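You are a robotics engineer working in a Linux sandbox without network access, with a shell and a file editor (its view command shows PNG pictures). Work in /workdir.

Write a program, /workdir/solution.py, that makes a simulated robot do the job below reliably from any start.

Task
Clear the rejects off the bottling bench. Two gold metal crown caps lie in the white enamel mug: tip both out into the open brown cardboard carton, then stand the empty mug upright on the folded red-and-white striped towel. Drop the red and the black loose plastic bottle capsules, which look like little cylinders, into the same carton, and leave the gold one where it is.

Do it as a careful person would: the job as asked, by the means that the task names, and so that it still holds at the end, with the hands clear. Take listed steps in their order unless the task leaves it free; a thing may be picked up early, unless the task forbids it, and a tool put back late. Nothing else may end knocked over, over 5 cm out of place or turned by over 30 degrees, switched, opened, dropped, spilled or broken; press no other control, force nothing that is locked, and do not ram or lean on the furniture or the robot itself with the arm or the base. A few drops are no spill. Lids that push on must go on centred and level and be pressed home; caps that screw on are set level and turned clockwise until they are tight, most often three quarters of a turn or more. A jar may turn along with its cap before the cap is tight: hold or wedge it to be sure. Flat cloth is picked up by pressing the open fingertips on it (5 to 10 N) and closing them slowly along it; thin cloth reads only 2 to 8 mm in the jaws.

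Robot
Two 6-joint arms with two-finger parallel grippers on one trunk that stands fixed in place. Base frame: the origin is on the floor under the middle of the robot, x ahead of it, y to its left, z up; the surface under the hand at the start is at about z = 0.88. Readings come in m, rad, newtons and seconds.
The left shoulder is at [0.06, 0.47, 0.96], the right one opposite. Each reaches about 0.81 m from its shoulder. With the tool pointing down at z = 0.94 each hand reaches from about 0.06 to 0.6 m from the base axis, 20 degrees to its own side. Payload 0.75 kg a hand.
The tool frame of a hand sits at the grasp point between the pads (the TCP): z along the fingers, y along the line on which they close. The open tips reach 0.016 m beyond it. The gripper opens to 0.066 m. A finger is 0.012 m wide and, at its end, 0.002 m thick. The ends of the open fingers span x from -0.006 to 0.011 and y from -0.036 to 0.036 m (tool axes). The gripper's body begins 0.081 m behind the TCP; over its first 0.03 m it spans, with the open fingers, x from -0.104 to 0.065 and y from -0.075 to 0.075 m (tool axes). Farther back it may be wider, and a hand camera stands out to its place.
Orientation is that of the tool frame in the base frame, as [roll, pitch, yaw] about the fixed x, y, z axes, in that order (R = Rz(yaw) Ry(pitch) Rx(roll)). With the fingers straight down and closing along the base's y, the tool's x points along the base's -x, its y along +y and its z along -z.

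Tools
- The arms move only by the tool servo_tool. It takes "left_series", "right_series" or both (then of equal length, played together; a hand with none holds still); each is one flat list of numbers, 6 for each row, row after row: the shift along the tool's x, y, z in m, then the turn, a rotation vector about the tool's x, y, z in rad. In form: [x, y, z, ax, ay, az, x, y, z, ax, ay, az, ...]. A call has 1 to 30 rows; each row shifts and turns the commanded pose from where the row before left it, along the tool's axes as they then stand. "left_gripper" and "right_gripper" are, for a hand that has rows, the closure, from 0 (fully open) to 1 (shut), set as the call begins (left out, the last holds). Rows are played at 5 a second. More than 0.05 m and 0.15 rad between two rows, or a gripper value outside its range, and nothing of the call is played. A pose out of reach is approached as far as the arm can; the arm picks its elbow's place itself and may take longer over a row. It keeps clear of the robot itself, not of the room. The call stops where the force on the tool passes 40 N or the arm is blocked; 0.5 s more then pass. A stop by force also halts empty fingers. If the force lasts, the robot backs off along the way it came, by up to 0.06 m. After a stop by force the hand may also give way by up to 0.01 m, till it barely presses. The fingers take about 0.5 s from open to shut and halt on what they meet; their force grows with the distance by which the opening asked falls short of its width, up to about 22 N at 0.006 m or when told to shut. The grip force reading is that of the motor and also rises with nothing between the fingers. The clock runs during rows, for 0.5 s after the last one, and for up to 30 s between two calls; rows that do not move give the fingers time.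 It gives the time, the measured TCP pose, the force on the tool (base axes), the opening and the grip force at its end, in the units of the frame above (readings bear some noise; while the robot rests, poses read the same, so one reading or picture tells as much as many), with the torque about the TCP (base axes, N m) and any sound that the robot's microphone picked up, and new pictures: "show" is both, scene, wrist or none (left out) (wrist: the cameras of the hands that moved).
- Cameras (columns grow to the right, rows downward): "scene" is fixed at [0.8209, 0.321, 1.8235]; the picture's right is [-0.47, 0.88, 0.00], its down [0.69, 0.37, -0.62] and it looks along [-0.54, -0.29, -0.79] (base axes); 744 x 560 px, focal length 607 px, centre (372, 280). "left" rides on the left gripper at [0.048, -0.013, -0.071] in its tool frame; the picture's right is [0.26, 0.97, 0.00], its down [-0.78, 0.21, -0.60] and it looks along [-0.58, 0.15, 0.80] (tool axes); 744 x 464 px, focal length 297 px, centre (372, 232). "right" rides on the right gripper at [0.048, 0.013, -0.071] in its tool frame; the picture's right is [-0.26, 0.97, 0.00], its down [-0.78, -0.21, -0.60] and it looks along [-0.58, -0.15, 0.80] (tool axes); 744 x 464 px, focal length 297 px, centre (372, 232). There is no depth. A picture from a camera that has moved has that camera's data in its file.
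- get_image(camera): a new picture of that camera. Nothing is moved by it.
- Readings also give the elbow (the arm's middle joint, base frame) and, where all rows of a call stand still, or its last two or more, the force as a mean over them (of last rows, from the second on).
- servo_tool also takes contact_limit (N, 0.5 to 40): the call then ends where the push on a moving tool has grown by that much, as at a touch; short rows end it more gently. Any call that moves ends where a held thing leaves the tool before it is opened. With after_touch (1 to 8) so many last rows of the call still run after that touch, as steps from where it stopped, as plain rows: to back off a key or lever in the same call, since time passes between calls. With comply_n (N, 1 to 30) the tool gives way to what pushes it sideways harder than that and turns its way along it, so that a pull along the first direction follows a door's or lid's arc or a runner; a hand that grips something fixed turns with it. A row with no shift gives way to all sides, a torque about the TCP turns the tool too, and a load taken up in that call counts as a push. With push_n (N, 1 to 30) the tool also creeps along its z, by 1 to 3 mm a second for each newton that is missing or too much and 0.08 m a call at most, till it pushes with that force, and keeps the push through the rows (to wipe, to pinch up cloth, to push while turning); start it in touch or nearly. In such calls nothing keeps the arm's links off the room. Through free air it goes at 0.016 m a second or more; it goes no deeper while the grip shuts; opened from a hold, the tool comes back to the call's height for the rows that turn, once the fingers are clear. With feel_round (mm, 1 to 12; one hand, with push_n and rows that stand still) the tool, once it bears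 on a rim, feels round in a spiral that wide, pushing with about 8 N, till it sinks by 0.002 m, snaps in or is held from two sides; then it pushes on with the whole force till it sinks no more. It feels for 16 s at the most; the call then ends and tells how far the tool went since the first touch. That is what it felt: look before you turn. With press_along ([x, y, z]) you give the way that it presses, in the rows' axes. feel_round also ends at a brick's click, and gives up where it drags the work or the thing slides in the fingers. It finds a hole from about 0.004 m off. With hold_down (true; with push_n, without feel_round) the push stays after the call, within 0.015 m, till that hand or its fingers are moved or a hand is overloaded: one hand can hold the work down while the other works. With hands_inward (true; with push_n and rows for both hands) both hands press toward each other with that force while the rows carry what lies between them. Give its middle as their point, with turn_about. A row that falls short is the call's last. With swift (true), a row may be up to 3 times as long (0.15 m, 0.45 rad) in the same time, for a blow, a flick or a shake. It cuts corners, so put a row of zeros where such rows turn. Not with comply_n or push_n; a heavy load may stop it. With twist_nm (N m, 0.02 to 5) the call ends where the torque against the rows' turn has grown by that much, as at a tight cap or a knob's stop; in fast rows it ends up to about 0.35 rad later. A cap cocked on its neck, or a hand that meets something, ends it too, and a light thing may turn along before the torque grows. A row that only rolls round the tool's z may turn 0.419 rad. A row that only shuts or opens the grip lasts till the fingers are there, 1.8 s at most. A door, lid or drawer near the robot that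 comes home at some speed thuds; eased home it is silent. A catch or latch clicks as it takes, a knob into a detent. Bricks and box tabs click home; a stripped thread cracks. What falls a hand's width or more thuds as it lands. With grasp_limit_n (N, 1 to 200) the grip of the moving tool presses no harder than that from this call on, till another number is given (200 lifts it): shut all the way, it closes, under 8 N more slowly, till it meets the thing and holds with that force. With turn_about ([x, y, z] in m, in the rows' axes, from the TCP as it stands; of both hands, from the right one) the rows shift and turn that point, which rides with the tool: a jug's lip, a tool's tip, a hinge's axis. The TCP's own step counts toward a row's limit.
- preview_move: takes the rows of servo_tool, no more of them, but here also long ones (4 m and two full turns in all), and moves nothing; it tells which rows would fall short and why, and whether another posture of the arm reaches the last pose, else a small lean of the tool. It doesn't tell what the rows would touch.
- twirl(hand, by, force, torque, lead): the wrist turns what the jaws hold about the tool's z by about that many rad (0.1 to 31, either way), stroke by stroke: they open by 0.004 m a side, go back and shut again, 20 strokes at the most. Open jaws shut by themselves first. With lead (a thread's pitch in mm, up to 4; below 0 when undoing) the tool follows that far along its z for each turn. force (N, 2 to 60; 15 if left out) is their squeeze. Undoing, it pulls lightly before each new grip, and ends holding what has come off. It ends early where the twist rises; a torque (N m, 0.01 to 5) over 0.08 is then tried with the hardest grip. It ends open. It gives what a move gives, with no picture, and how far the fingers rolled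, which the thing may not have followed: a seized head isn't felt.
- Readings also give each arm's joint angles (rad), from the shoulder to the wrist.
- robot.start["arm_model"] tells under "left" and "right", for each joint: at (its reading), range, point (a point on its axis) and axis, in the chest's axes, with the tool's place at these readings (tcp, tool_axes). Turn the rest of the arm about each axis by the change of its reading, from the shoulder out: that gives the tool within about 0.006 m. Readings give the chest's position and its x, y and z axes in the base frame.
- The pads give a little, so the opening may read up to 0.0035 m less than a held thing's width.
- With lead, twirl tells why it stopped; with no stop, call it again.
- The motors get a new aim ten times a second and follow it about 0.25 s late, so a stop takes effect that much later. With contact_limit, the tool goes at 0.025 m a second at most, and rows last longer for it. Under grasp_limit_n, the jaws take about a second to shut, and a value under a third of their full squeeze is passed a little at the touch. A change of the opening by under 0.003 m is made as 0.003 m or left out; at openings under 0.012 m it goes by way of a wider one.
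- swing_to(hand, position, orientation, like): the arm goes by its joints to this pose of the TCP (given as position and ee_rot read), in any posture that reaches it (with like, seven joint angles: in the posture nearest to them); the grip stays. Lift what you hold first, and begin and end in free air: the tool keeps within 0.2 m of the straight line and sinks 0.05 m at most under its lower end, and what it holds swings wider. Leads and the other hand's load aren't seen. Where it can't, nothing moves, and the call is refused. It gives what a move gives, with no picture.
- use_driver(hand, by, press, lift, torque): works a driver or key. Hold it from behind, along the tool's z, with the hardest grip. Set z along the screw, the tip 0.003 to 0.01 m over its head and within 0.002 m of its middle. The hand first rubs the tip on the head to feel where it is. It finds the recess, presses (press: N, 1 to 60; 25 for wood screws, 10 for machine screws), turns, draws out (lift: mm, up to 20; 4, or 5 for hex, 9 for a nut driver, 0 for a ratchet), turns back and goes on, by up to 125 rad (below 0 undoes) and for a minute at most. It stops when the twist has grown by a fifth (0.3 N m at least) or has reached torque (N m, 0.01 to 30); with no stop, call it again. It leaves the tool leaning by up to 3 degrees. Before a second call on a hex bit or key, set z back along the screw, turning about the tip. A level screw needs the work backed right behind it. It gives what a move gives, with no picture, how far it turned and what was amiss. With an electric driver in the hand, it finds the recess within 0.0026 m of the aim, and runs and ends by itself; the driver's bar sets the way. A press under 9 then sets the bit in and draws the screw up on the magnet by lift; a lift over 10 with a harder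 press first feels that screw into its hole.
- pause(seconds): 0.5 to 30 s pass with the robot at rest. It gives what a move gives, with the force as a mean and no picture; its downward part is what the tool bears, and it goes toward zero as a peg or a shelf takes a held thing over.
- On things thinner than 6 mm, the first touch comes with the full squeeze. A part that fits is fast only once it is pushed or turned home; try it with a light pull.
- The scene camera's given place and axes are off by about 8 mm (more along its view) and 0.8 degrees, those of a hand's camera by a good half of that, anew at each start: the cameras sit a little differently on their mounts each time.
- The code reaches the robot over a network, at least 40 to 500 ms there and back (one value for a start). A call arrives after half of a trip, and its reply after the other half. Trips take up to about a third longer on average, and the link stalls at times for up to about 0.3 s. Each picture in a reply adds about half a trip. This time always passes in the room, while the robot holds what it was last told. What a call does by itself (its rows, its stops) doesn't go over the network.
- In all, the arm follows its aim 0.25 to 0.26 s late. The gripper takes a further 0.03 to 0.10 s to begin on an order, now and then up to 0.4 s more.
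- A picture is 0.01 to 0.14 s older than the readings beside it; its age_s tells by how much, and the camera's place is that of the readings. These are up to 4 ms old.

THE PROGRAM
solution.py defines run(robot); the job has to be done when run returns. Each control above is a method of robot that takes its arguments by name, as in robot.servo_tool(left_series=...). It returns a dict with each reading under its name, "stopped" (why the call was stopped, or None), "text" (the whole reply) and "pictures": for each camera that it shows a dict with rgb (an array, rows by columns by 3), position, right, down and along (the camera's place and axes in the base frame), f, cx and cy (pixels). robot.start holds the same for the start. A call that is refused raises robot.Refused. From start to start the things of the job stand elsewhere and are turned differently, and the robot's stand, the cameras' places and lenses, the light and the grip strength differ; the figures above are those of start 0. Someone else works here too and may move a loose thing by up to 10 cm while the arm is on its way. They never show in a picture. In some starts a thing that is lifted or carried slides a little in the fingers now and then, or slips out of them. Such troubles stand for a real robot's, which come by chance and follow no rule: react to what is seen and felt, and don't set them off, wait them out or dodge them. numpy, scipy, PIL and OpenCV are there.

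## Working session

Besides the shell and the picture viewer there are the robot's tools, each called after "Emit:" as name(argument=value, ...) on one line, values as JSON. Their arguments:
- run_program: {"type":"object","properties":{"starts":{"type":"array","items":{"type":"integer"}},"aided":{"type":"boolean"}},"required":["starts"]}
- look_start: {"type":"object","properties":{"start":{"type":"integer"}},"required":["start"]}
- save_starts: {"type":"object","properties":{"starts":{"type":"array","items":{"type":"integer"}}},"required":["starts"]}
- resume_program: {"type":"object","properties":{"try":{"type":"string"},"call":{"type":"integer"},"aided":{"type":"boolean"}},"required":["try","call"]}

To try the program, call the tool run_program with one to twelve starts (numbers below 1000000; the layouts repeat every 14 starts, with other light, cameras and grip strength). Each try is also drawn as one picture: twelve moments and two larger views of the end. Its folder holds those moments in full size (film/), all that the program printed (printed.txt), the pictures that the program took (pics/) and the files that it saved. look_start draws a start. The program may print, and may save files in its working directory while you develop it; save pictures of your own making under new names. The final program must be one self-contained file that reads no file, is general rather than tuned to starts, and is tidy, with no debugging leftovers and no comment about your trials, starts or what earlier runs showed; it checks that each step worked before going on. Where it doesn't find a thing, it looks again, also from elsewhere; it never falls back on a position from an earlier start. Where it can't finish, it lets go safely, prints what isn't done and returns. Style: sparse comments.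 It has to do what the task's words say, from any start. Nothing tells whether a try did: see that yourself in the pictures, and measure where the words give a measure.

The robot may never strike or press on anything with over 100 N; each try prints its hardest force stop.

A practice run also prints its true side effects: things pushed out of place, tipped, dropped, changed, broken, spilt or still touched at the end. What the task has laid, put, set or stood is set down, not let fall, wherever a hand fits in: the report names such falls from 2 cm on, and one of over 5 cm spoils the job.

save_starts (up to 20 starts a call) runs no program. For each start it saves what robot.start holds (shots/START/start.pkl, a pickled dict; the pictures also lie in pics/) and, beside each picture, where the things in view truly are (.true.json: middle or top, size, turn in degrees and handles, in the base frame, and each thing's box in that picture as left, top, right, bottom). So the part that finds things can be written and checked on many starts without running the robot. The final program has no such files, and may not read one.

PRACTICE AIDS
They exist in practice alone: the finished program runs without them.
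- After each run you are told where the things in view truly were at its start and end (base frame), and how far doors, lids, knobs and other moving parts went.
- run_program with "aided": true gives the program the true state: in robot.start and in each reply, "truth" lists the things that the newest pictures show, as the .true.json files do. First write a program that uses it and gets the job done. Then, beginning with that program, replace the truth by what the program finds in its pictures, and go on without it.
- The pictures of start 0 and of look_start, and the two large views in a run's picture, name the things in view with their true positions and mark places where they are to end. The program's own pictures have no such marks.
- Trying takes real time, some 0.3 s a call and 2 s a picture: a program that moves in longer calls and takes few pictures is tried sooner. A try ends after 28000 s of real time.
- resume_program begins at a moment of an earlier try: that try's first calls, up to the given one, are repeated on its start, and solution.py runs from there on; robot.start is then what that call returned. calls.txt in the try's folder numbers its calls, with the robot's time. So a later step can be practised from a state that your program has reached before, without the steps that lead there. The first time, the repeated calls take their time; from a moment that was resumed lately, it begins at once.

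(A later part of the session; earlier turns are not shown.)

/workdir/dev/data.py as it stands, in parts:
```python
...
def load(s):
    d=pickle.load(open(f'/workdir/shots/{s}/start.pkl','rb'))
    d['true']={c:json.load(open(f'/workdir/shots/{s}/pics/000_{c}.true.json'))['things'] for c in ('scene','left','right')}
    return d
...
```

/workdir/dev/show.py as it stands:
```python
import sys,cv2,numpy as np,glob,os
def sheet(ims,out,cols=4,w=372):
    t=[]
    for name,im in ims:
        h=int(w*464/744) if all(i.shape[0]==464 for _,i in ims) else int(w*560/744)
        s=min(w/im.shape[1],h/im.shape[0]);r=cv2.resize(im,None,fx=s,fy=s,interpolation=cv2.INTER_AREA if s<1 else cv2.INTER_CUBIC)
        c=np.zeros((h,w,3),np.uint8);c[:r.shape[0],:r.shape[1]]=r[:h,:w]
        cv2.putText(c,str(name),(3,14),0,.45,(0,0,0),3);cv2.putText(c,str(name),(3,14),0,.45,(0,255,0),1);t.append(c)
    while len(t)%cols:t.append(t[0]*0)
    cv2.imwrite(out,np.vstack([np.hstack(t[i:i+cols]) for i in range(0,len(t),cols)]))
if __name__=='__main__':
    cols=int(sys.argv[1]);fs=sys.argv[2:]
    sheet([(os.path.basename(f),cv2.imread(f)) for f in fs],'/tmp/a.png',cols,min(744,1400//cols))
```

View /workdir/runs/008_start3/film.png

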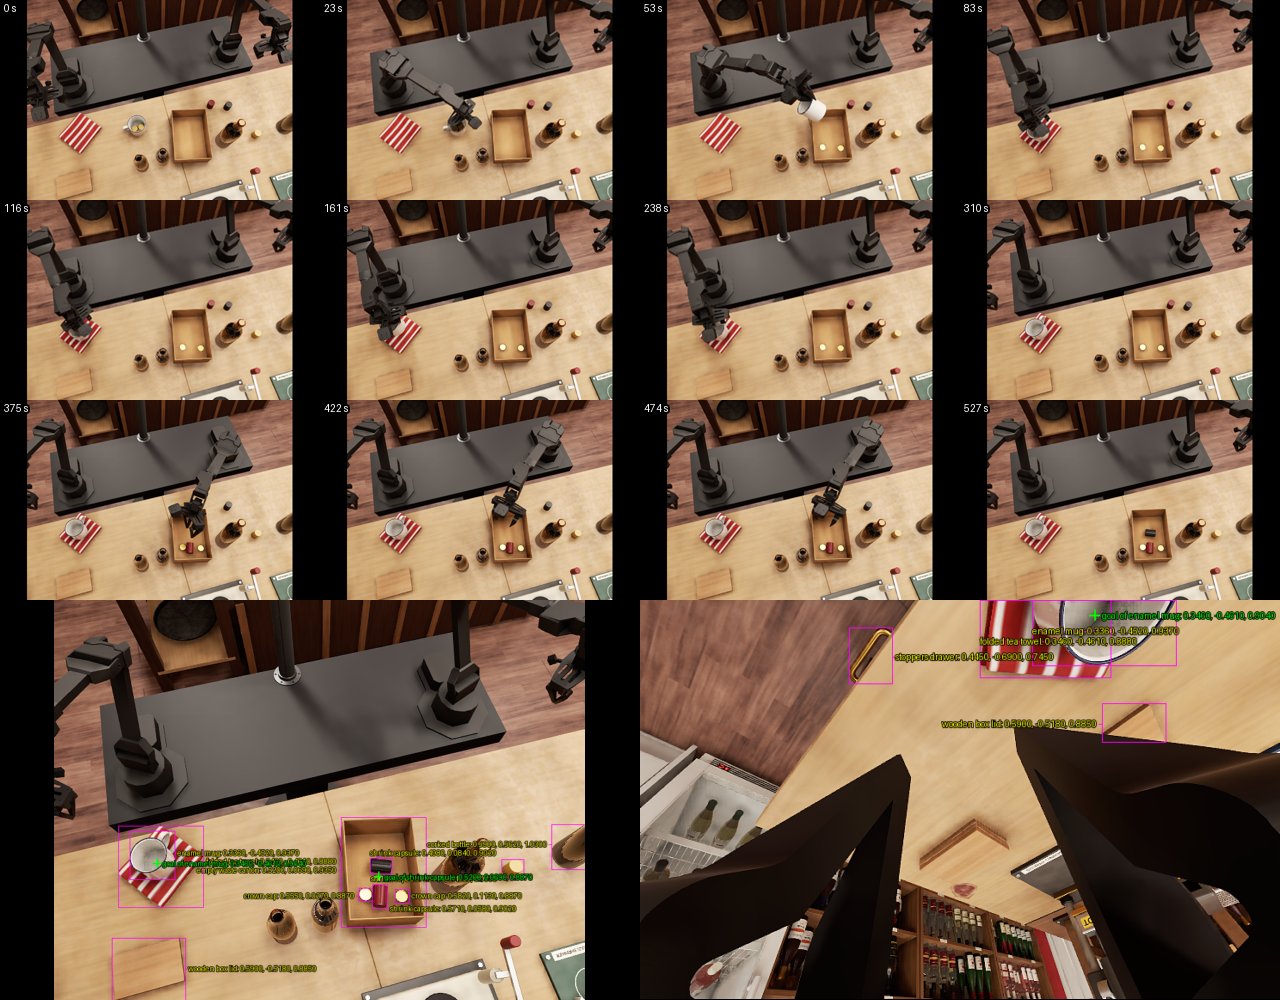

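```bash
cd /workdir; cat > dev/dbg.py <<'E'


# ---- development wrapper
np.set_printoptions(precision=3, suppress=True, linewidth=250, legacy="1.25")
_run, _print, _lines = run, print, []
def print(*a):
    _lines.append(' '.join(map(str, a)))
    if str(a[0]).startswith(('trouble', 'CRASH', 'Not done', 'Done', 'seek', '!')) or (a[0] == 'RESULT' and a[-1]): _print(_lines[-1][:600])
def run(robot):
    import pickle, traceback, time
    log = []
    class Spy:
        start = robot.start
        Refused = robot.Refused
        def __getattr__(self, name):
            def call(**kw):
                o = getattr(robot, name)(**kw)
                side = 'left' if 'left_series' in kw else 'right'
                ex = [l for l in o['text'].split('\n') if not l.startswith(('left_', 'right_', 'chest', 'clock')) and 'allow a turn' not in l]
                if name == 'servo_tool':
                    print(f'  #{len(log)+1} t={o["clock"]} {side[0]} n={len(kw[side+"_series"])//6} p={o[side+"_position"]} F={o[side+"_ft_force"]} op={o[side+"_opening"]} q={np.round(o[side+"_joint angles"],2)[3:]}', o['stopped'] or '', ex or '')
                else:
                    print(f'  #{len(log)+1} {name} {kw}', [t for t in ex if 'heard' in t] or '')
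                log.append((name, {k: v for k, v in kw.items() if 'series' not in k}, {k: v for k, v in o.items() if k != 'pictures'}))
                return o
            return call
    try:
        _run(Spy())
    except Exception:
        print('CRASH', traceback.format_exc()[-600:])
    print('cpu', time.process_time())
    open('log.txt', 'w').write('\n'.join(_lines))
    pickle.dump((dict(robot.start, pictures=None), log), open('log.pkl', 'wb'))
E
F=runs/008_start3/printed.txt; grep -n -E 'get_image|^(mug|red|black|survey|bottles|seek|close)' $F | cut -c1-200 | sed -n '3,12p'; awk '/RESULT red/{f=1} f' $F | grep -E 'get_image|^(black|survey|bottles|seek|close)' | cut -c1-260 | head -24; cat runs/008_start3/pics/006_right.json | head -c 600; python3 -c "
import pickle;s,l=pickle.load(open('runs/008_start3/log.pkl','rb'));print(l[5][2].keys())"
```

```text
6:  #4 get_image {'camera': 'scene'} 
7:survey Box(xy=array([ 0.351, -0.46 ]), yaw=np.float64(0.7330382858376184), score=0.7395972013473511) [[0.576, 0.234], [0.592, -0.19], [0.592, -0.09], [0.592, 0.558]] {'mug': [array([ 0.402, -0.174])
9:  #6 get_image {'camera': 'right'} 
10:mug [ 0.403 -0.186  0.968] 0.78 0.73 [ 0.344 -0.208  1.194]
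17:  #10 get_image {'camera': 'right'} 
18:mug [ 0.404 -0.174  0.965] 0.82 0.82 [ 0.342 -0.164  1.08 ]
19:close in [ 0.001  0.011 -0.003] [ 0.001  0.    -0.001]
26:  #17 get_image {'camera': 'right'} 
27:mug [ 0.404 -0.169  0.962] 0.76 [ 0.343 -0.156  1.014]
28:close in [-0.001  0.006 -0.003] [-0.     0.001  0.001]
  #286 get_image {'camera': 'scene'} 
survey Box(xy=array([ 0.351, -0.46 ]), yaw=np.float64(0.7330382858376184), score=0.7395972013473511) [[0.576, 0.234], [0.592, -0.19], [0.592, 0.558], [0.588, -0.086]] {'mug': [array([ 0.346, -0.468])], 'red': [], 'black': [array([0.412, 0.317]), array([0.343, 
  #288 get_image {'camera': 'left'} 
black [0.395 0.306 0.905] [0. 0. 1.] 0.84 [0.399 0.305 0.899] 0.54
black [0.59  0.208 0.897] [-0.259  0.966  0.   ] 0.0 [0.516 0.246 0.955] 0.32
black [0.53  0.524 0.905] [0. 0. 1.] 0.0 [0.441 0.467 0.981] 0.56
  #290 get_image {'camera': 'left'} 
black [0.511 0.221 0.905] [0. 0. 1.] 0.0 [0.468 0.213 0.938] 0.52
black [ 0.573 -0.183  0.905] [0. 0. 1.] 0.0 [ 0.454 -0.059  0.988] 0.82
black [0.51  0.065 0.905] [0. 0. 1.] 0.0 [0.517 0.066 0.911] 0.73
seek there is no clear way to look at the bench
  #292 get_image {'camera': 'left'} 
black [0.375 0.311 0.905] [0. 0. 1.] 0.72 [0.393 0.305 0.89 ] 0.76
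  #294 get_image {'camera': 'left'} 
black [0.391 0.307 0.905] [0. 0. 1.] 0.84 [0.396 0.304 0.899] 0.59
black [0.551 0.216 0.905] [0. 0. 1.] 0.0 [0.447 0.268 0.985] 0.44
black [0.524 0.522 0.905] [0. 0. 1.] 0.0 [0.434 0.467 0.98 ] 0.51
  #296 get_image {'camera': 'left'} 
black [0.394 0.306 0.905] [0. 0. 1.] 0.86 [0.397 0.305 0.9  ] 0.55
black [0.552 0.219 0.905] [0. 0. 1.] 0.0 [0.452 0.269 0.99 ] 0.46
black [0.529 0.521 0.905] [0. 0. 1.] 0.0 [0.441 0.462 0.984] 0.54
  #298 get_image {'camera': 'left'} 
black [0.722 0.48  0.897] [0. 1. 0.] 0.37 [0.719 0.477 0.899] 0.64
black [0.601 0.212 0.897] [0. 1. 0.] 0.0 [0.543 0.245 0.954] 0.25
{"position": [0.3396, -0.2097, 1.1989], "right": [-0.4379, 0.8989, -0.0103], "down": [0.7209, 0.3579, 0.5934], "along": [0.5372, 0.2525, -0.8048], "f": 297.3, "cx": 372.0, "cy": 232.0, "age_s": 0.045}dict_keys(['stopped', 'text', 'taken', 'truth'])
```

```bash
cd /workdir/runs/008_start3/pics; python3 /workdir/dev/show.py 2 006_right.png 010_right.png 288_left.png 294_left.png
```

```text
[ WARN:0@0.018] global loadsave.cpp:275 findDecoder imread_('010_right.png'): can't open/read file: check file path/integrity
Traceback (most recent call last):
  File "/workdir/dev/show.py", line 13, in <module>
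    sheet([(os.path.basename(f),cv2.imread(f)) for f in fs],'/tmp/a.png',cols,min(744,1400//cols))
    ~~~~~^^^^^^^^^^^^^^^^^^^^^^^^^^^^^^^^^^^^^^^^^^^^^^^^^^^^^^^^^^^^^^^^^^^^^^^^^^^^^^^^^^^^^^^^^
  File "/workdir/dev/show.py", line 5, in sheet
    h=int(w*464/744) if all(i.shape[0]==464 for _,i in ims) else int(w*560/744)
                        ~~~^^^^^^^^^^^^^^^^^^^^^^^^^^^^^^^^
  File "/workdir/dev/show.py", line 5, in <genexpr>
    h=int(w*464/744) if all(i.shape[0]==464 for _,i in ims) else int(w*560/744)
                            ^^^^^^^
AttributeError: 'NoneType' object has no attribute 'shape'
```

View /tmp/a.png

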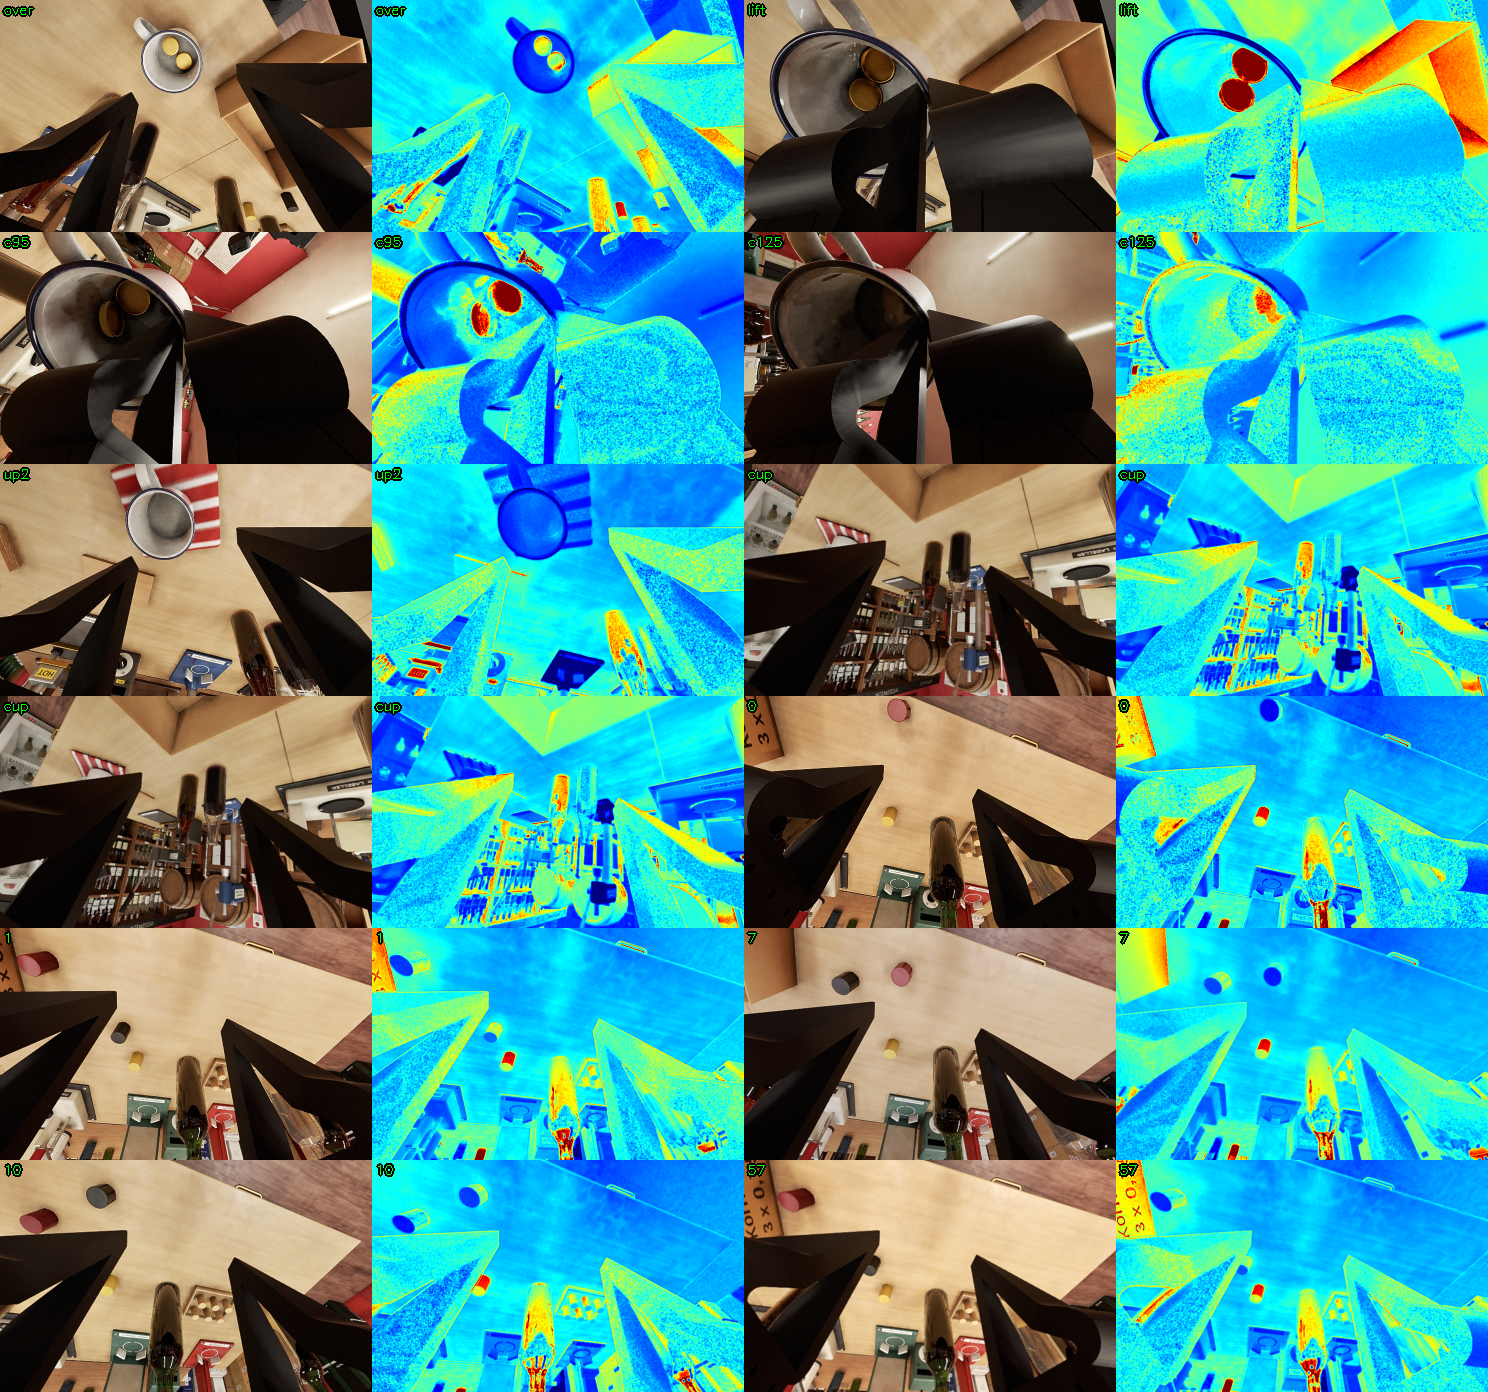

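```bash
cd /workdir; ls runs/008_start3/pics | grep png | head -14 | tr '\n' ' '; head -20 runs/008_start3/calls.txt | cut -c1-150; python3 -c "
import pickle;s,l=pickle.load(open('runs/008_start3/log.pkl','rb'));print(l[5][2]['text'],l[5][2]['taken'])"; du -sh runs/008_start3; df -h /workdir | tail -1
```

```text
000_left.png 000_right.png 000_scene.png 001_scene.png 002_scene.png 004_scene.png 006_right.png 011_right.png 019_right.png 025_right.png 034_scene.png 040_right.png 043_right.png 044_scene.png 1 0.2 s get_image
2 2.0 s get_image
3 5.7 s servo_tool
4 5.9 s get_image
5 10.0 s servo_tool
6 10.2 s get_image
7 12.6 s servo_tool
8 13.7 s servo_tool
9 14.7 s servo_tool
10 14.9 s get_image
11 16.0 s servo_tool
12 17.1 s servo_tool
13 18.1 s servo_tool
14 20.0 s servo_tool
15 21.1 s servo_tool
16 22.1 s servo_tool
17 22.3 s get_image
18 23.4 s servo_tool
19 24.5 s servo_tool
20 26.5 s servo_tool
taken 
63M	runs/008_start3
/dev/vda        252G  2.2G   80G   3% /
```

```bash
cd /workdir && ls dev runs && cat dev/build.sh && cat dev/dbg.py && wc -l dev/p[0-9]_*.py
```

```text
dev:
base0.py
build.sh
data.py
dbg.py
e1.py
e2.py
lib.py
p1_head.py
p2_vis.py
p2_wfit.py
p3_kin.py
p4_arm.py
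p5_room.py
p6_job.py
show.py
t_bot.py
t_close.py
t_col.py
t_fing.py
t_lay.py
t_plan.py
t_plate.py
t_plate2.py
t_plate3.py
t_plate4.py
t_scene.py
t_tip.py

runs:
002_start1
003_start4
007_start4
008_start3
008_start4
#!/bin/bash
cd /workdir; cat dev/p[0-9]_*.py > solution.py; [ "$1" = final ] || cat dev/dbg.py >> solution.py; python3 -m py_compile solution.py; wc -l solution.py


# ---- development wrapper
np.set_printoptions(precision=3, suppress=True, linewidth=250, legacy="1.25")
_run, _print, _lines = run, print, []
def print(*a):
    _lines.append(' '.join(map(str, a)))
    if str(a[0]).startswith(('trouble', 'CRASH', 'Not done', 'Done', 'seek', '!')) or (a[0] == 'RESULT' and a[-1]): _print(_lines[-1][:600])
def run(robot):
    import pickle, traceback, time
    log = []
    class Spy:
        start = robot.start
        Refused = robot.Refused
        def __getattr__(self, name):
            def call(**kw):
                o = getattr(robot, name)(**kw)
                side = 'left' if 'left_series' in kw else 'right'
                ex = [l for l in o['text'].split('\n') if not l.startswith(('left_', 'right_', 'chest', 'clock')) and 'allow a turn' not in l]
                if name == 'servo_tool':
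                    print(f'  #{len(log)+1} t={o["clock"]} {side[0]} n={len(kw[side+"_series"])//6} p={o[side+"_position"]} F={o[side+"_ft_force"]} op={o[side+"_opening"]} q={np.round(o[side+"_joint angles"],2)[3:]}', o['stopped'] or '', ex or '')
                else:
                    print(f'  #{len(log)+1} {name} {kw}', [t for t in ex if 'heard' in t] or '')
                log.append((name, {k: v for k, v in kw.items() if 'series' not in k}, {k: v for k, v in o.items() if k != 'pictures'}))
                return o
            return call
    try:
        _run(Spy())
    except Exception:
        print('CRASH', traceback.format_exc()[-600:])
    print('cpu', time.process_time())
    open('log.txt', 'w').write('\n'.join(_lines))
    pickle.dump((dict(robot.start, pictures=None), log), open('log.pkl', 'wb'))
   96 dev/p1_head.py
  319 dev/p2_vis.py
  122 dev/p2_wfit.py
   97 dev/p3_kin.py
   75 dev/p4_arm.py
  141 dev/p5_room.py
  342 dev/p6_job.py
 1192 total
```

```bash
cd /workdir && cat dev/p1_head.py dev/p2_vis.py
```

```text
"""Clear the rejects off the bottling bench.

The right hand tips the mug out over the carton and stands it on the towel; the left hand
drops the red and the black capsule into the carton. Things are found roughly with the
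scene camera and then measured against the fingers with the hand cameras.
"""
from collections import namedtuple
from itertools import product

import cv2
import numpy as np
from scipy import ndimage
from scipy.optimize import least_squares
from scipy.spatial.transform import Rotation

BENCH, BENCH_EDGE = 0.88, 0.2
MUG_RADIUS, MUG_HEIGHT = 0.041, 0.078
CARTON_HALF, CARTON_TOP = np.array([0.12, 0.085]), BENCH + 0.11
TOWEL_HALF, TOWEL_TOP = 0.079, BENCH + 0.017
CAPSULE_RADIUS, CAPSULE_HEIGHT = 0.0175, 0.05
# Outlines of the bottles as (height, radius).
BOTTLES = (
    np.array([[0, 0.0375], [0.185, 0.0375], [0.23, 0.016], [0.30, 0.015]]),
    np.array([[0, 0.031], [0.125, 0.031], [0.185, 0.015], [0.23, 0.013]]),
)
# The robot's base plate (x, y and z limits) and the corners of a shut finger (tool frame).
PLATE = ((-0.240, 0.176), (-0.601, 0.601), (0.834,))
FINGER = np.array([[8, 0.5, 16], [-2, 0.5, 16], [4, 2, 16], [25, 2, -50], [-16.5, 3, -50], [22, 30, -50],
                   [-20, 25, -50], [25, 2, -85], [-25, 2, -85], [22, 45, -85], [-25, 45, -85]]) / 1000
FULL_OPENING = 0.066
# Where the middles of the mug's rim and of a capsule are held, in the tool frame.
RIM_IN_HAND, CAPSULE_IN_HAND = np.array([0.003, -MUG_RADIUS, -0.015]), np.array([0.003, 0, 0.006])
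RIM_OPENING = 0.046
# How far beyond the mug's lip the caps land.
THROW = 0.05
WORK_AREA = (0.22, 0.68, -0.72, 0.66)
UP = np.array([0.0, 0.0, 1.0])
rad = np.radians
norm = np.linalg.norm

Box = namedtuple("Box", "xy yaw score")
Bottle = namedtuple("Bottle", "xy outline")
Capsule = namedtuple("Capsule", "middle axis score")
Mug = namedtuple("Mug", "rim axis handle")
Post = namedtuple("Post", "xy radius top")


def at(xy, z):
    xy = np.asarray(xy, float)[..., :2]
    return np.concatenate([xy, np.broadcast_to(z, xy.shape[:-1])[..., None]], -1)


def heading(angle):
    return np.stack([np.cos(angle), np.sin(angle), np.zeros_like(angle)], -1)


def wrap(angle):
    return (angle + np.pi) % (2 * np.pi) - np.pi


def turn(angle):
    c, s = np.cos(angle), np.sin(angle)
    return np.array([[c, -s, 0], [s, c, 0], [0, 0, 1.0]])


def depth_inside(box, half, xy):
    """How far inside a box's outline these places lie; negative outside it."""
    beyond = np.abs((xy[..., :2] - box.xy) @ turn(box.yaw)[:2, :2]) - half
    return -norm(np.maximum(beyond, 0), axis=-1) - np.minimum(beyond.max(-1), 0)


def around(xy, reach):
    return xy[0] - reach, xy[0] + reach, xy[1] - reach, xy[1] + reach


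def grid(area, step):
    xs, ys = np.arange(area[0], area[1], step), np.arange(area[2], area[3], step)
    return np.stack(np.meshgrid(xs, ys, indexing="ij"), -1)


def peaks(score, size, count):
    top = np.argwhere(score == ndimage.maximum_filter(score, size))
    return [tuple(i) for i in top[np.argsort(-score[tuple(top.T)])[:count]]]


def ramp(value, low, high):
    return np.clip((value - low) / (high - low), 0, 1)


def circle(middle, radius, axis=UP, count=32):
    u = np.cross(axis, [0.6, 0.0, 0.8] if abs(axis[2]) > 0.95 else UP)
    u /= norm(u)
    t = np.arange(count)[:, None] * 2 * np.pi / count
    return middle + radius * (np.cos(t) * u + np.sin(t) * np.cross(axis, u))


class View:
    """A picture with its camera; colours are logarithms relative to the bench top's."""

    def __init__(self, picture, bench_colour=None):
        self.origin = np.array(picture["position"], float)
        self.axes = np.array([picture[k] for k in ("right", "down", "along")], float)
        self.f, self.middle = picture["f"], np.array([picture["cx"], picture["cy"]]) - 0.5
        rgb = cv2.GaussianBlur(np.asarray(picture["rgb"], np.float32), (0, 0), 0.7)
        self.free = np.ones(rgb.shape[:2], np.float32)
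        if bench_colour is None:
            top = at(grid((0.25, 0.7, -0.7, 0.7), 0.01), BENCH)
            seen = self.pick(rgb, top)[self.pick(self.free, top) > 0.99]
            bench_colour = np.median(seen[seen[:, 1] >= 0.7 * np.percentile(seen[:, 1], 85)], axis=0)
        self.bench_colour = bench_colour
        self.colour = np.log((rgb / bench_colour + 0.06) / 1.06).astype(np.float32)
        r, g, b = cv2.split(self.colour)
        self.light, self.red, self.blue = g, r - g, b - g

    def project(self, points):
        q = (points - self.origin) @ self.axes.T
        return np.where(q[..., 2:] > 0.005, q[..., :2] / np.maximum(q[..., 2:], 0.005) * self.f + self.middle, -1e4)

    def ray(self, pixel):
        return np.append((np.asarray(pixel) - self.middle) / self.f, 1) @ self.axes

    def depth(self, point):
        return (point - self.origin) @ self.axes[2]

    @staticmethod
    def sample(image, pixels):
        flat = pixels.reshape(-1, 2).astype(np.float32)
        rows = np.pad(flat, ((0, -len(flat) % 1024), (0, 0))).reshape(-1, 1024, 2)
        values = cv2.remap(image, rows, None, cv2.INTER_LINEAR, borderMode=cv2.BORDER_CONSTANT)
        return values.reshape(-1, *image.shape[2:])[:len(flat)].reshape(pixels.shape[:-1] + image.shape[2:])

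    def pick(self, image, points):
        return self.sample(image, self.project(points))

    def cover(self, points):
        mask = np.zeros(self.free.shape, np.uint8)
        pixels = self.project(points[self.depth(points) > 0.005])
        if len(pixels) > 2:
            cv2.fillConvexPoly(mask, cv2.convexHull(np.round(pixels).astype(np.int32)), 1)
        return mask > 0

    def hide(self, points):
        self.free[self.cover(points)] = 0

    def hide_balls(self, middles, radii):
        for pixel, depth, radius in zip(self.project(middles), self.depth(middles), radii):
            if depth > 0.2:
                cv2.circle(self.free, (int(pixel[0]), int(pixel[1])), int(1.1 * self.f * radius / depth) + 1, 0, -1)

    def mean(self, image, points, unseen=0.0):
        """Mean over the last axis of points, of what is in sight; with the share in sight."""
        pixels = self.project(points)
        weight = self.sample(self.free, pixels)
        total = (self.sample(image, pixels) * weight).sum(-1)
        share = weight.mean(-1)
        return (total / weight.shape[-1] + unseen * 0.02) / (share + 0.02), share


def enamel(view):
    return np.float32(ramp(view.blue, 0.0, 0.1) * ramp(view.light, -1.0, -0.7) * ramp(view.red, 0.14, 0.04))


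def find_mug(view, area, base=BENCH):
    """The dark ring of the rim around a white inside: (middle of the rim, score)."""
    step, pad = 0.002, 28
    places = grid(np.add(area, np.array([-1, 1, -1, 1]) * pad * step), step)
    spokes = heading(np.arange(40) * np.pi / 20)[:, :2]
    close = view.origin[2] - base < 0.5
    white = enamel(view)
    best = None, 0.0

    def moved(image, offset):
        i, j = np.round(offset / step).astype(int) + pad
        return image[i:i + image.shape[0] - 2 * pad, j:j + image.shape[1] - 2 * pad]

    for rise in (-0.016, -0.008, 0, 0.008, 0.016) if close else (0,):
        plane = at(places, base + MUG_HEIGHT + rise)
        free, shade, pale = (view.pick(image, plane) for image in (view.free, view.colour, white))
        darkest, lightest = ndimage.minimum_filter(shade[..., 0], 3), ndimage.maximum_filter(shade[..., 0], 2)
        ring = inside = seen = 0
        for spoke in spokes:
            rim, weight = moved(darkest, spoke * MUG_RADIUS), moved(free, spoke * MUG_RADIUS)
            inner, outer = (ramp(moved(lightest, spoke * (MUG_RADIUS + d)) - rim, 0.04, 0.5 if close else 0.22)
                            for d in (-0.005, 0.006))
            ring = ring + weight * inner * (0.4 + 0.6 * outer)
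            inside = inside + weight * moved(pale, spoke * (MUG_RADIUS - 0.008))
            seen = seen + weight
        score = ring * inside / np.maximum(seen, 0.6 * len(spokes)) ** 2
        index = np.unravel_index(score.argmax(), score.shape)
        if score[index] > best[1]:
            best = moved(plane, np.zeros(2))[index], float(score[index])
    return best


def mug_points(rim, axis=UP, radius=MUG_RADIUS + 0.003):
    return np.concatenate([circle(rim - depth * axis, radius, axis) for depth in (0, MUG_HEIGHT)])


def find_handle(view, rim):
    """The direction in which white enamel sticks out of the mug, or might do so unseen."""
    spokes = heading(rad(np.arange(0, 360, 5)))
    white = enamel(view) * ~view.cover(mug_points(rim))
    score = view.mean(white, rim - 0.008 * UP + spokes[:, None] * np.linspace(0.05, 0.07, 6)[:, None], 0.3)[0]
    return spokes[ndimage.uniform_filter1d(score, 3, mode="wrap").argmax()]


def gold_share(view, rim):
    """How much of the mug's mouth, seen from above, shows gold."""
    mouth = view.cover(circle(rim, MUG_RADIUS - 0.004)) & (view.free > 0)
    white = np.percentile(view.blue[mouth], 75)
    return float(((view.blue < white - 0.25) & (view.light > -1.3))[mouth].mean())


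def box_points(box, half, top):
    corners = box.xy + (np.array([[1, 1], [1, -1], [-1, -1], [-1, 1]]) * half) @ turn(box.yaw)[:2, :2].T
    return np.concatenate([at(corners, BENCH), at(corners, top)])


def box_edges(xy, yaw, half, count):
    """Points along the four sides of a rectangle, and their outward normals."""
    t = np.linspace(-0.92, 0.92, count)
    one = np.ones(count)
    local = np.concatenate([np.c_[one, t], np.c_[-one, t], np.c_[t, one], np.c_[t, -one]]) * half
    normal = np.repeat([[1, 0], [-1, 0], [0, 1], [0, -1]], count, axis=0)
    spin = turn(yaw)[:2, :2]
    return xy + local @ spin.T, normal @ spin.T


def carton_score(view, xy, yaw):
    """How well the rim, the foot and the colour of a carton at these places fit the picture."""
    offset, normal = box_edges(np.zeros(2), yaw, CARTON_HALF - 0.001, 16)
    points = xy[..., None, :] + offset

    def step(z, a, b):
        first, second = (view.pick(view.colour, at(points + normal * d, z)) for d in (a, b))
        return first - second

    facing = ((view.origin[:2] - points) * normal).sum(-1) > 0.1
    inner, outer = step(CARTON_TOP, 0, -0.005), step(CARTON_TOP, 0, 0.005)
    line = ramp(np.minimum(inner[..., 1], np.where(facing, outer[..., 1], 1)), 0, 0.2)
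    border = ramp(norm(inner - outer, axis=-1), 0.04, 0.35)
    rim = np.where(facing, 0.7 * line + 0.3 * border, 0.4 * line + 0.6 * border)
    foot = ramp(step(BENCH, 0.005, -0.005)[..., 2], 0.03, 0.35)
    weights = [view.pick(view.free, at(points, CARTON_TOP)), 0.6 * facing * view.pick(view.free, at(points, BENCH))]
    edges = ((rim * weights[0] + foot * weights[1]).sum(-1) + 2) / ((weights[0] + weights[1]).sum(-1) + 10)
    inside = np.concatenate([offset * 0.92, offset[::2] * 0.6])
    brown = ramp(view.blue, 0.0, -0.08) * ramp(view.light, -1.8, -1.4) * ramp(view.red, 0.7, 0.5)
    return edges * ramp(view.mean(brown, at(xy[..., None, :] + inside, CARTON_TOP), 0.3)[0], 0.1, 0.75)


def find_carton(view, area):
    middle = np.array([area[0] + area[1], area[2] + area[3]]) / 2
    reach = np.hypot(area[1] - area[0], area[3] - area[2]) / 2 + 0.13
    local = grid(around((0, 0), reach), 0.003)
    brown = ramp(view.blue, 0.0, -0.08) * ramp(view.light, -1.8, -1.4)
    a, b = np.round(CARTON_HALF / 0.003).astype(int)
    guesses = []
    for yaw in rad(np.arange(0, 180, 3)):
        places = middle + local @ turn(yaw)[:2, :2].T
        pixels = view.project(at(places, CARTON_TOP))
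        colour, free = view.sample(view.colour, pixels), view.sample(view.free, pixels)
        score = 0
        for axis, (across, along) in enumerate(((a, b), (b, a))):
            edge = ramp(norm(np.diff(colour, axis=axis, prepend=0), axis=-1), 0.03, 0.25) * free + 0.35 * (1 - free)
            edge = ndimage.uniform_filter1d(ndimage.maximum_filter1d(edge, 2, axis), 2 * along, 1 - axis)
            score = score + np.roll(edge, across, axis) + np.roll(edge, -across, axis)
        filled = ndimage.uniform_filter(view.sample(brown, pixels) * free + 0.5 * (1 - free), (2 * a, 2 * b))
        inside = (places > area[::2]).all(-1) & (places < area[1::2]).all(-1)
        score = score * ramp(filled, 0.1, 0.6) * inside
        guesses += [(score[i], places[i], yaw) for i in peaks(score, 7, 2)]
    guesses.sort(key=lambda guess: -guess[0])
    best = Box(middle, 0.0, 0.0)
    for _, xy, yaw in guesses[:8]:
        for spread, span in ((0.003, 1.5), (0.001, 0.5)):
            places = xy + grid(around((0, 0), 2 * spread + 1e-6), spread).reshape(-1, 2)
            yaws = yaw + rad([-span, 0, span])
            scores = np.array([carton_score(view, places, y) for y in yaws])
            i, j = np.unravel_index(scores.argmax(), scores.shape)
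            xy, yaw = places[j], yaws[i]
        if scores[i, j] > best.score:
            best = Box(xy, yaw, float(scores[i, j]))
    return best


def towel_signs(view, places):
    """+1 where the view shows striped cloth at these places, -1 where it shows bare bench."""
    plane = at(places, TOWEL_TOP)
    free, light = view.pick(view.free, plane) > 0.99, view.pick(view.light, plane)
    red = (view.pick(view.red, plane) > 0.45) & (view.pick(view.blue, plane) > 0.0) & (light > -2) & free
    red = ndimage.binary_opening(red, np.ones((2, 2)))
    disc = cv2.getStructuringElement(cv2.MORPH_ELLIPSE, (13, 13))
    cloth = cv2.morphologyEx(red.astype(np.uint8), cv2.MORPH_CLOSE, disc) > 0
    white = (view.pick(view.blue, plane) > 0.1) & (light > -0.3)
    bare = ~cloth & ~white & (light > -0.8) & (view.pick(view.red, plane) < 0.2)
    return (cloth.astype(np.float32) - bare) * free


def find_towel(view, area):
    """The square that best holds the stripes; its score is the share of it that was seen."""
    middle = np.array([area[0] + area[1], area[2] + area[3]]) / 2
    reach = np.hypot(area[1] - area[0], area[3] - area[2]) / 2 + 0.12
    local = grid(around((0, 0), reach), 0.002)
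    signs = towel_signs(view, middle + local)
    best = Box(middle, 0.0, 0.0)
    for yaw in rad(np.arange(0, 90, 3)):
        offsets = local @ turn(yaw)[:2, :2].T
        turned = view.sample(signs, (offsets[..., ::-1] + reach) / 0.002)
        places = middle + offsets
        inside = (places > area[::2]).all(-1) & (places < area[1::2]).all(-1)
        score = ndimage.uniform_filter(turned, round(TOWEL_HALF / 0.001)) * inside
        if score.max() > best.score:
            best = Box(places[score > score.max() - 0.004].mean(0), yaw, float(score.max()))
    return best


def capsule_signs(view, colour):
    """Where the picture has the colour of the capsule's lit top, and of any part of it."""
    if colour == "red":
        top, side = ramp(view.red, 0.14, 0.28), ramp(view.red, 0.5, 0.65)
    else:
        top = ramp(view.light, -0.1, -0.3) * ramp(view.red, 0.14, 0.05)
        side = ramp(view.light, -1.0, -1.5) * ramp(view.red, 0.6, 0.45)
    top = top * ramp(view.blue, 0.0, 0.1)
    return np.float32(top), np.float32(np.maximum(top, side))


def capsule_points(middle, axis, grow=0.0, count=24):
    ends = [middle + axis * side * (CAPSULE_HEIGHT / 2 + grow) for side in (-1, 1)]
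    return np.concatenate([circle(end, CAPSULE_RADIUS + grow, axis, count) for end in ends])


def find_capsules(view, colour, area, count=3):
    """Patches of this colour that are the shape of a capsule, standing or lying, best first."""
    top, signs = capsule_signs(view, colour)
    places = at(grid(area, 0.004), BENCH + 0.02)
    core = view.mean(signs, places[..., None, :] + circle(0, 0.009, view.axes[2], 8))[0]
    halo = view.mean(signs, places[..., None, :] + circle(0, 0.042, view.axes[2], 16), 0.5)[0]
    rough = ndimage.uniform_filter(core - halo, 3)
    found = []
    for index in peaks(rough, 11, count + 2):
        if rough[index] < 0.15:
            break
        best = None
        for axis in [UP] + list(heading(rad(np.arange(0, 180, 15)))):
            middle = at(places[index], BENCH + (CAPSULE_HEIGHT / 2 if axis[2] else CAPSULE_RADIUS))
            body, wide = (view.cover(capsule_points(middle, axis, grow)) for grow in (0, 0.008))
            if not body.any():
                continue
            margin = int(0.02 * view.f / view.depth(middle)) + 1
            rows, columns = ndimage.find_objects(wide.astype(np.uint8))[0]
            shifts = []
            for mask in (body, wide & ~body):
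                kernel = np.float32(mask[rows, columns] / max(mask.sum(), 1))
                window = (slice(rows.start, rows.stop + 2 * margin), slice(columns.start, columns.stop + 2 * margin))
                free, sign = (np.pad(image, margin)[window] for image in (view.free, signs))
                seen = cv2.matchTemplate(free, kernel, cv2.TM_CCORR)
                shifts.append(cv2.matchTemplate(sign * free, kernel, cv2.TM_CCORR) / np.maximum(seen, 0.7))
            score = shifts[0] - shifts[1] + 0.04 * axis[2]
            row, column = np.unravel_index(score.argmax(), score.shape)
            if best is None or score[row, column] > best.score:
                ray = view.ray(view.project(middle) + [column - margin, row - margin])
                middle = view.origin + ray * (middle[2] - view.origin[2]) / ray[2]
                best = Capsule(middle, axis, float(score[row, column]))
        if best:
            body = view.cover(capsule_points(best.middle, best.axis)) & (view.free > 0)
            best = best._replace(score=best.score * ramp(top[body].sum() / max(body.sum(), 1), 0.02, 0.15))
        if best and all(norm(best.middle - other.middle) > 0.02 for other in found):
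            found.append(best)
    return sorted(found, key=lambda capsule: -capsule.score)[:count]


def bottle_points(bottle, grow=0.0):
    return np.concatenate([circle(at(bottle.xy, BENCH + h), r + grow, count=12) for h, r in bottle.outline])


def bottle_scores(view, glass, places, outline):
    """Long, dark, brownish bodies with an edge on both sides and a foot on the bare bench."""
    body, radius = outline[1]
    heights = np.linspace(0, body, 10)[:, None] * UP
    core, seen = view.mean(glass, places[..., None, :] + heights)
    likely, score = (core > 0.55) & (seen > 0.3), np.zeros(core.shape)
    if not likely.any():
        return score
    feet = places[likely][:, None, :]
    facing = np.arctan2(view.origin[1] - feet[..., 1], view.origin[0] - feet[..., 0])
    arc = np.linspace(-1.2, 1.2, 10)
    parts = []
    for angle, lift in ((arc, 0), (np.pi / 2, heights), (-np.pi / 2, heights), (np.pi + arc, body * UP)):
        inner, outer = (feet + lift + heading(facing + angle) * (radius + d) for d in (-0.006, 0.005))
        seen = view.pick(view.free, outer)
        edge = ramp(view.pick(view.light, outer) - view.pick(view.light, inner), 0.04, 0.25)
        if angle is arc:
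            edge *= ramp(view.pick(view.light, outer), -0.6, -0.35)
        parts.append((edge * seen + 0.45 * (1 - seen)).mean(-1))
    foot, left, right, shoulder = parts
    score[likely] = core[likely] * np.sqrt(foot) * (left + right + np.minimum(left, right) + shoulder) / 4
    return score * np.sqrt(radius / BOTTLES[1][0, 1])


def find_bottles(view, area):
    """The bottles, which are then hidden in the view."""
    glass = np.float32(ramp(view.light, -0.08, -0.4) * ramp(view.blue, 0.2, 0.05))
    places, bottles = at(grid(area, 0.004), BENCH), []
    while len(bottles) < 7:
        scores = np.array([bottle_scores(view, glass, places, outline) for outline in BOTTLES])
        for bottle in bottles:
            scores *= norm(places[..., :2] - bottle.xy, axis=-1) > 0.06
        kind, i, j = np.unravel_index(scores.argmax(), scores.shape)
        if scores[kind, i, j] < 0.4:
            break
        bottles.append(Bottle(places[i, j, :2], BOTTLES[kind]))
        view.hide(bottle_points(bottles[-1], -0.003))
    return bottles
```

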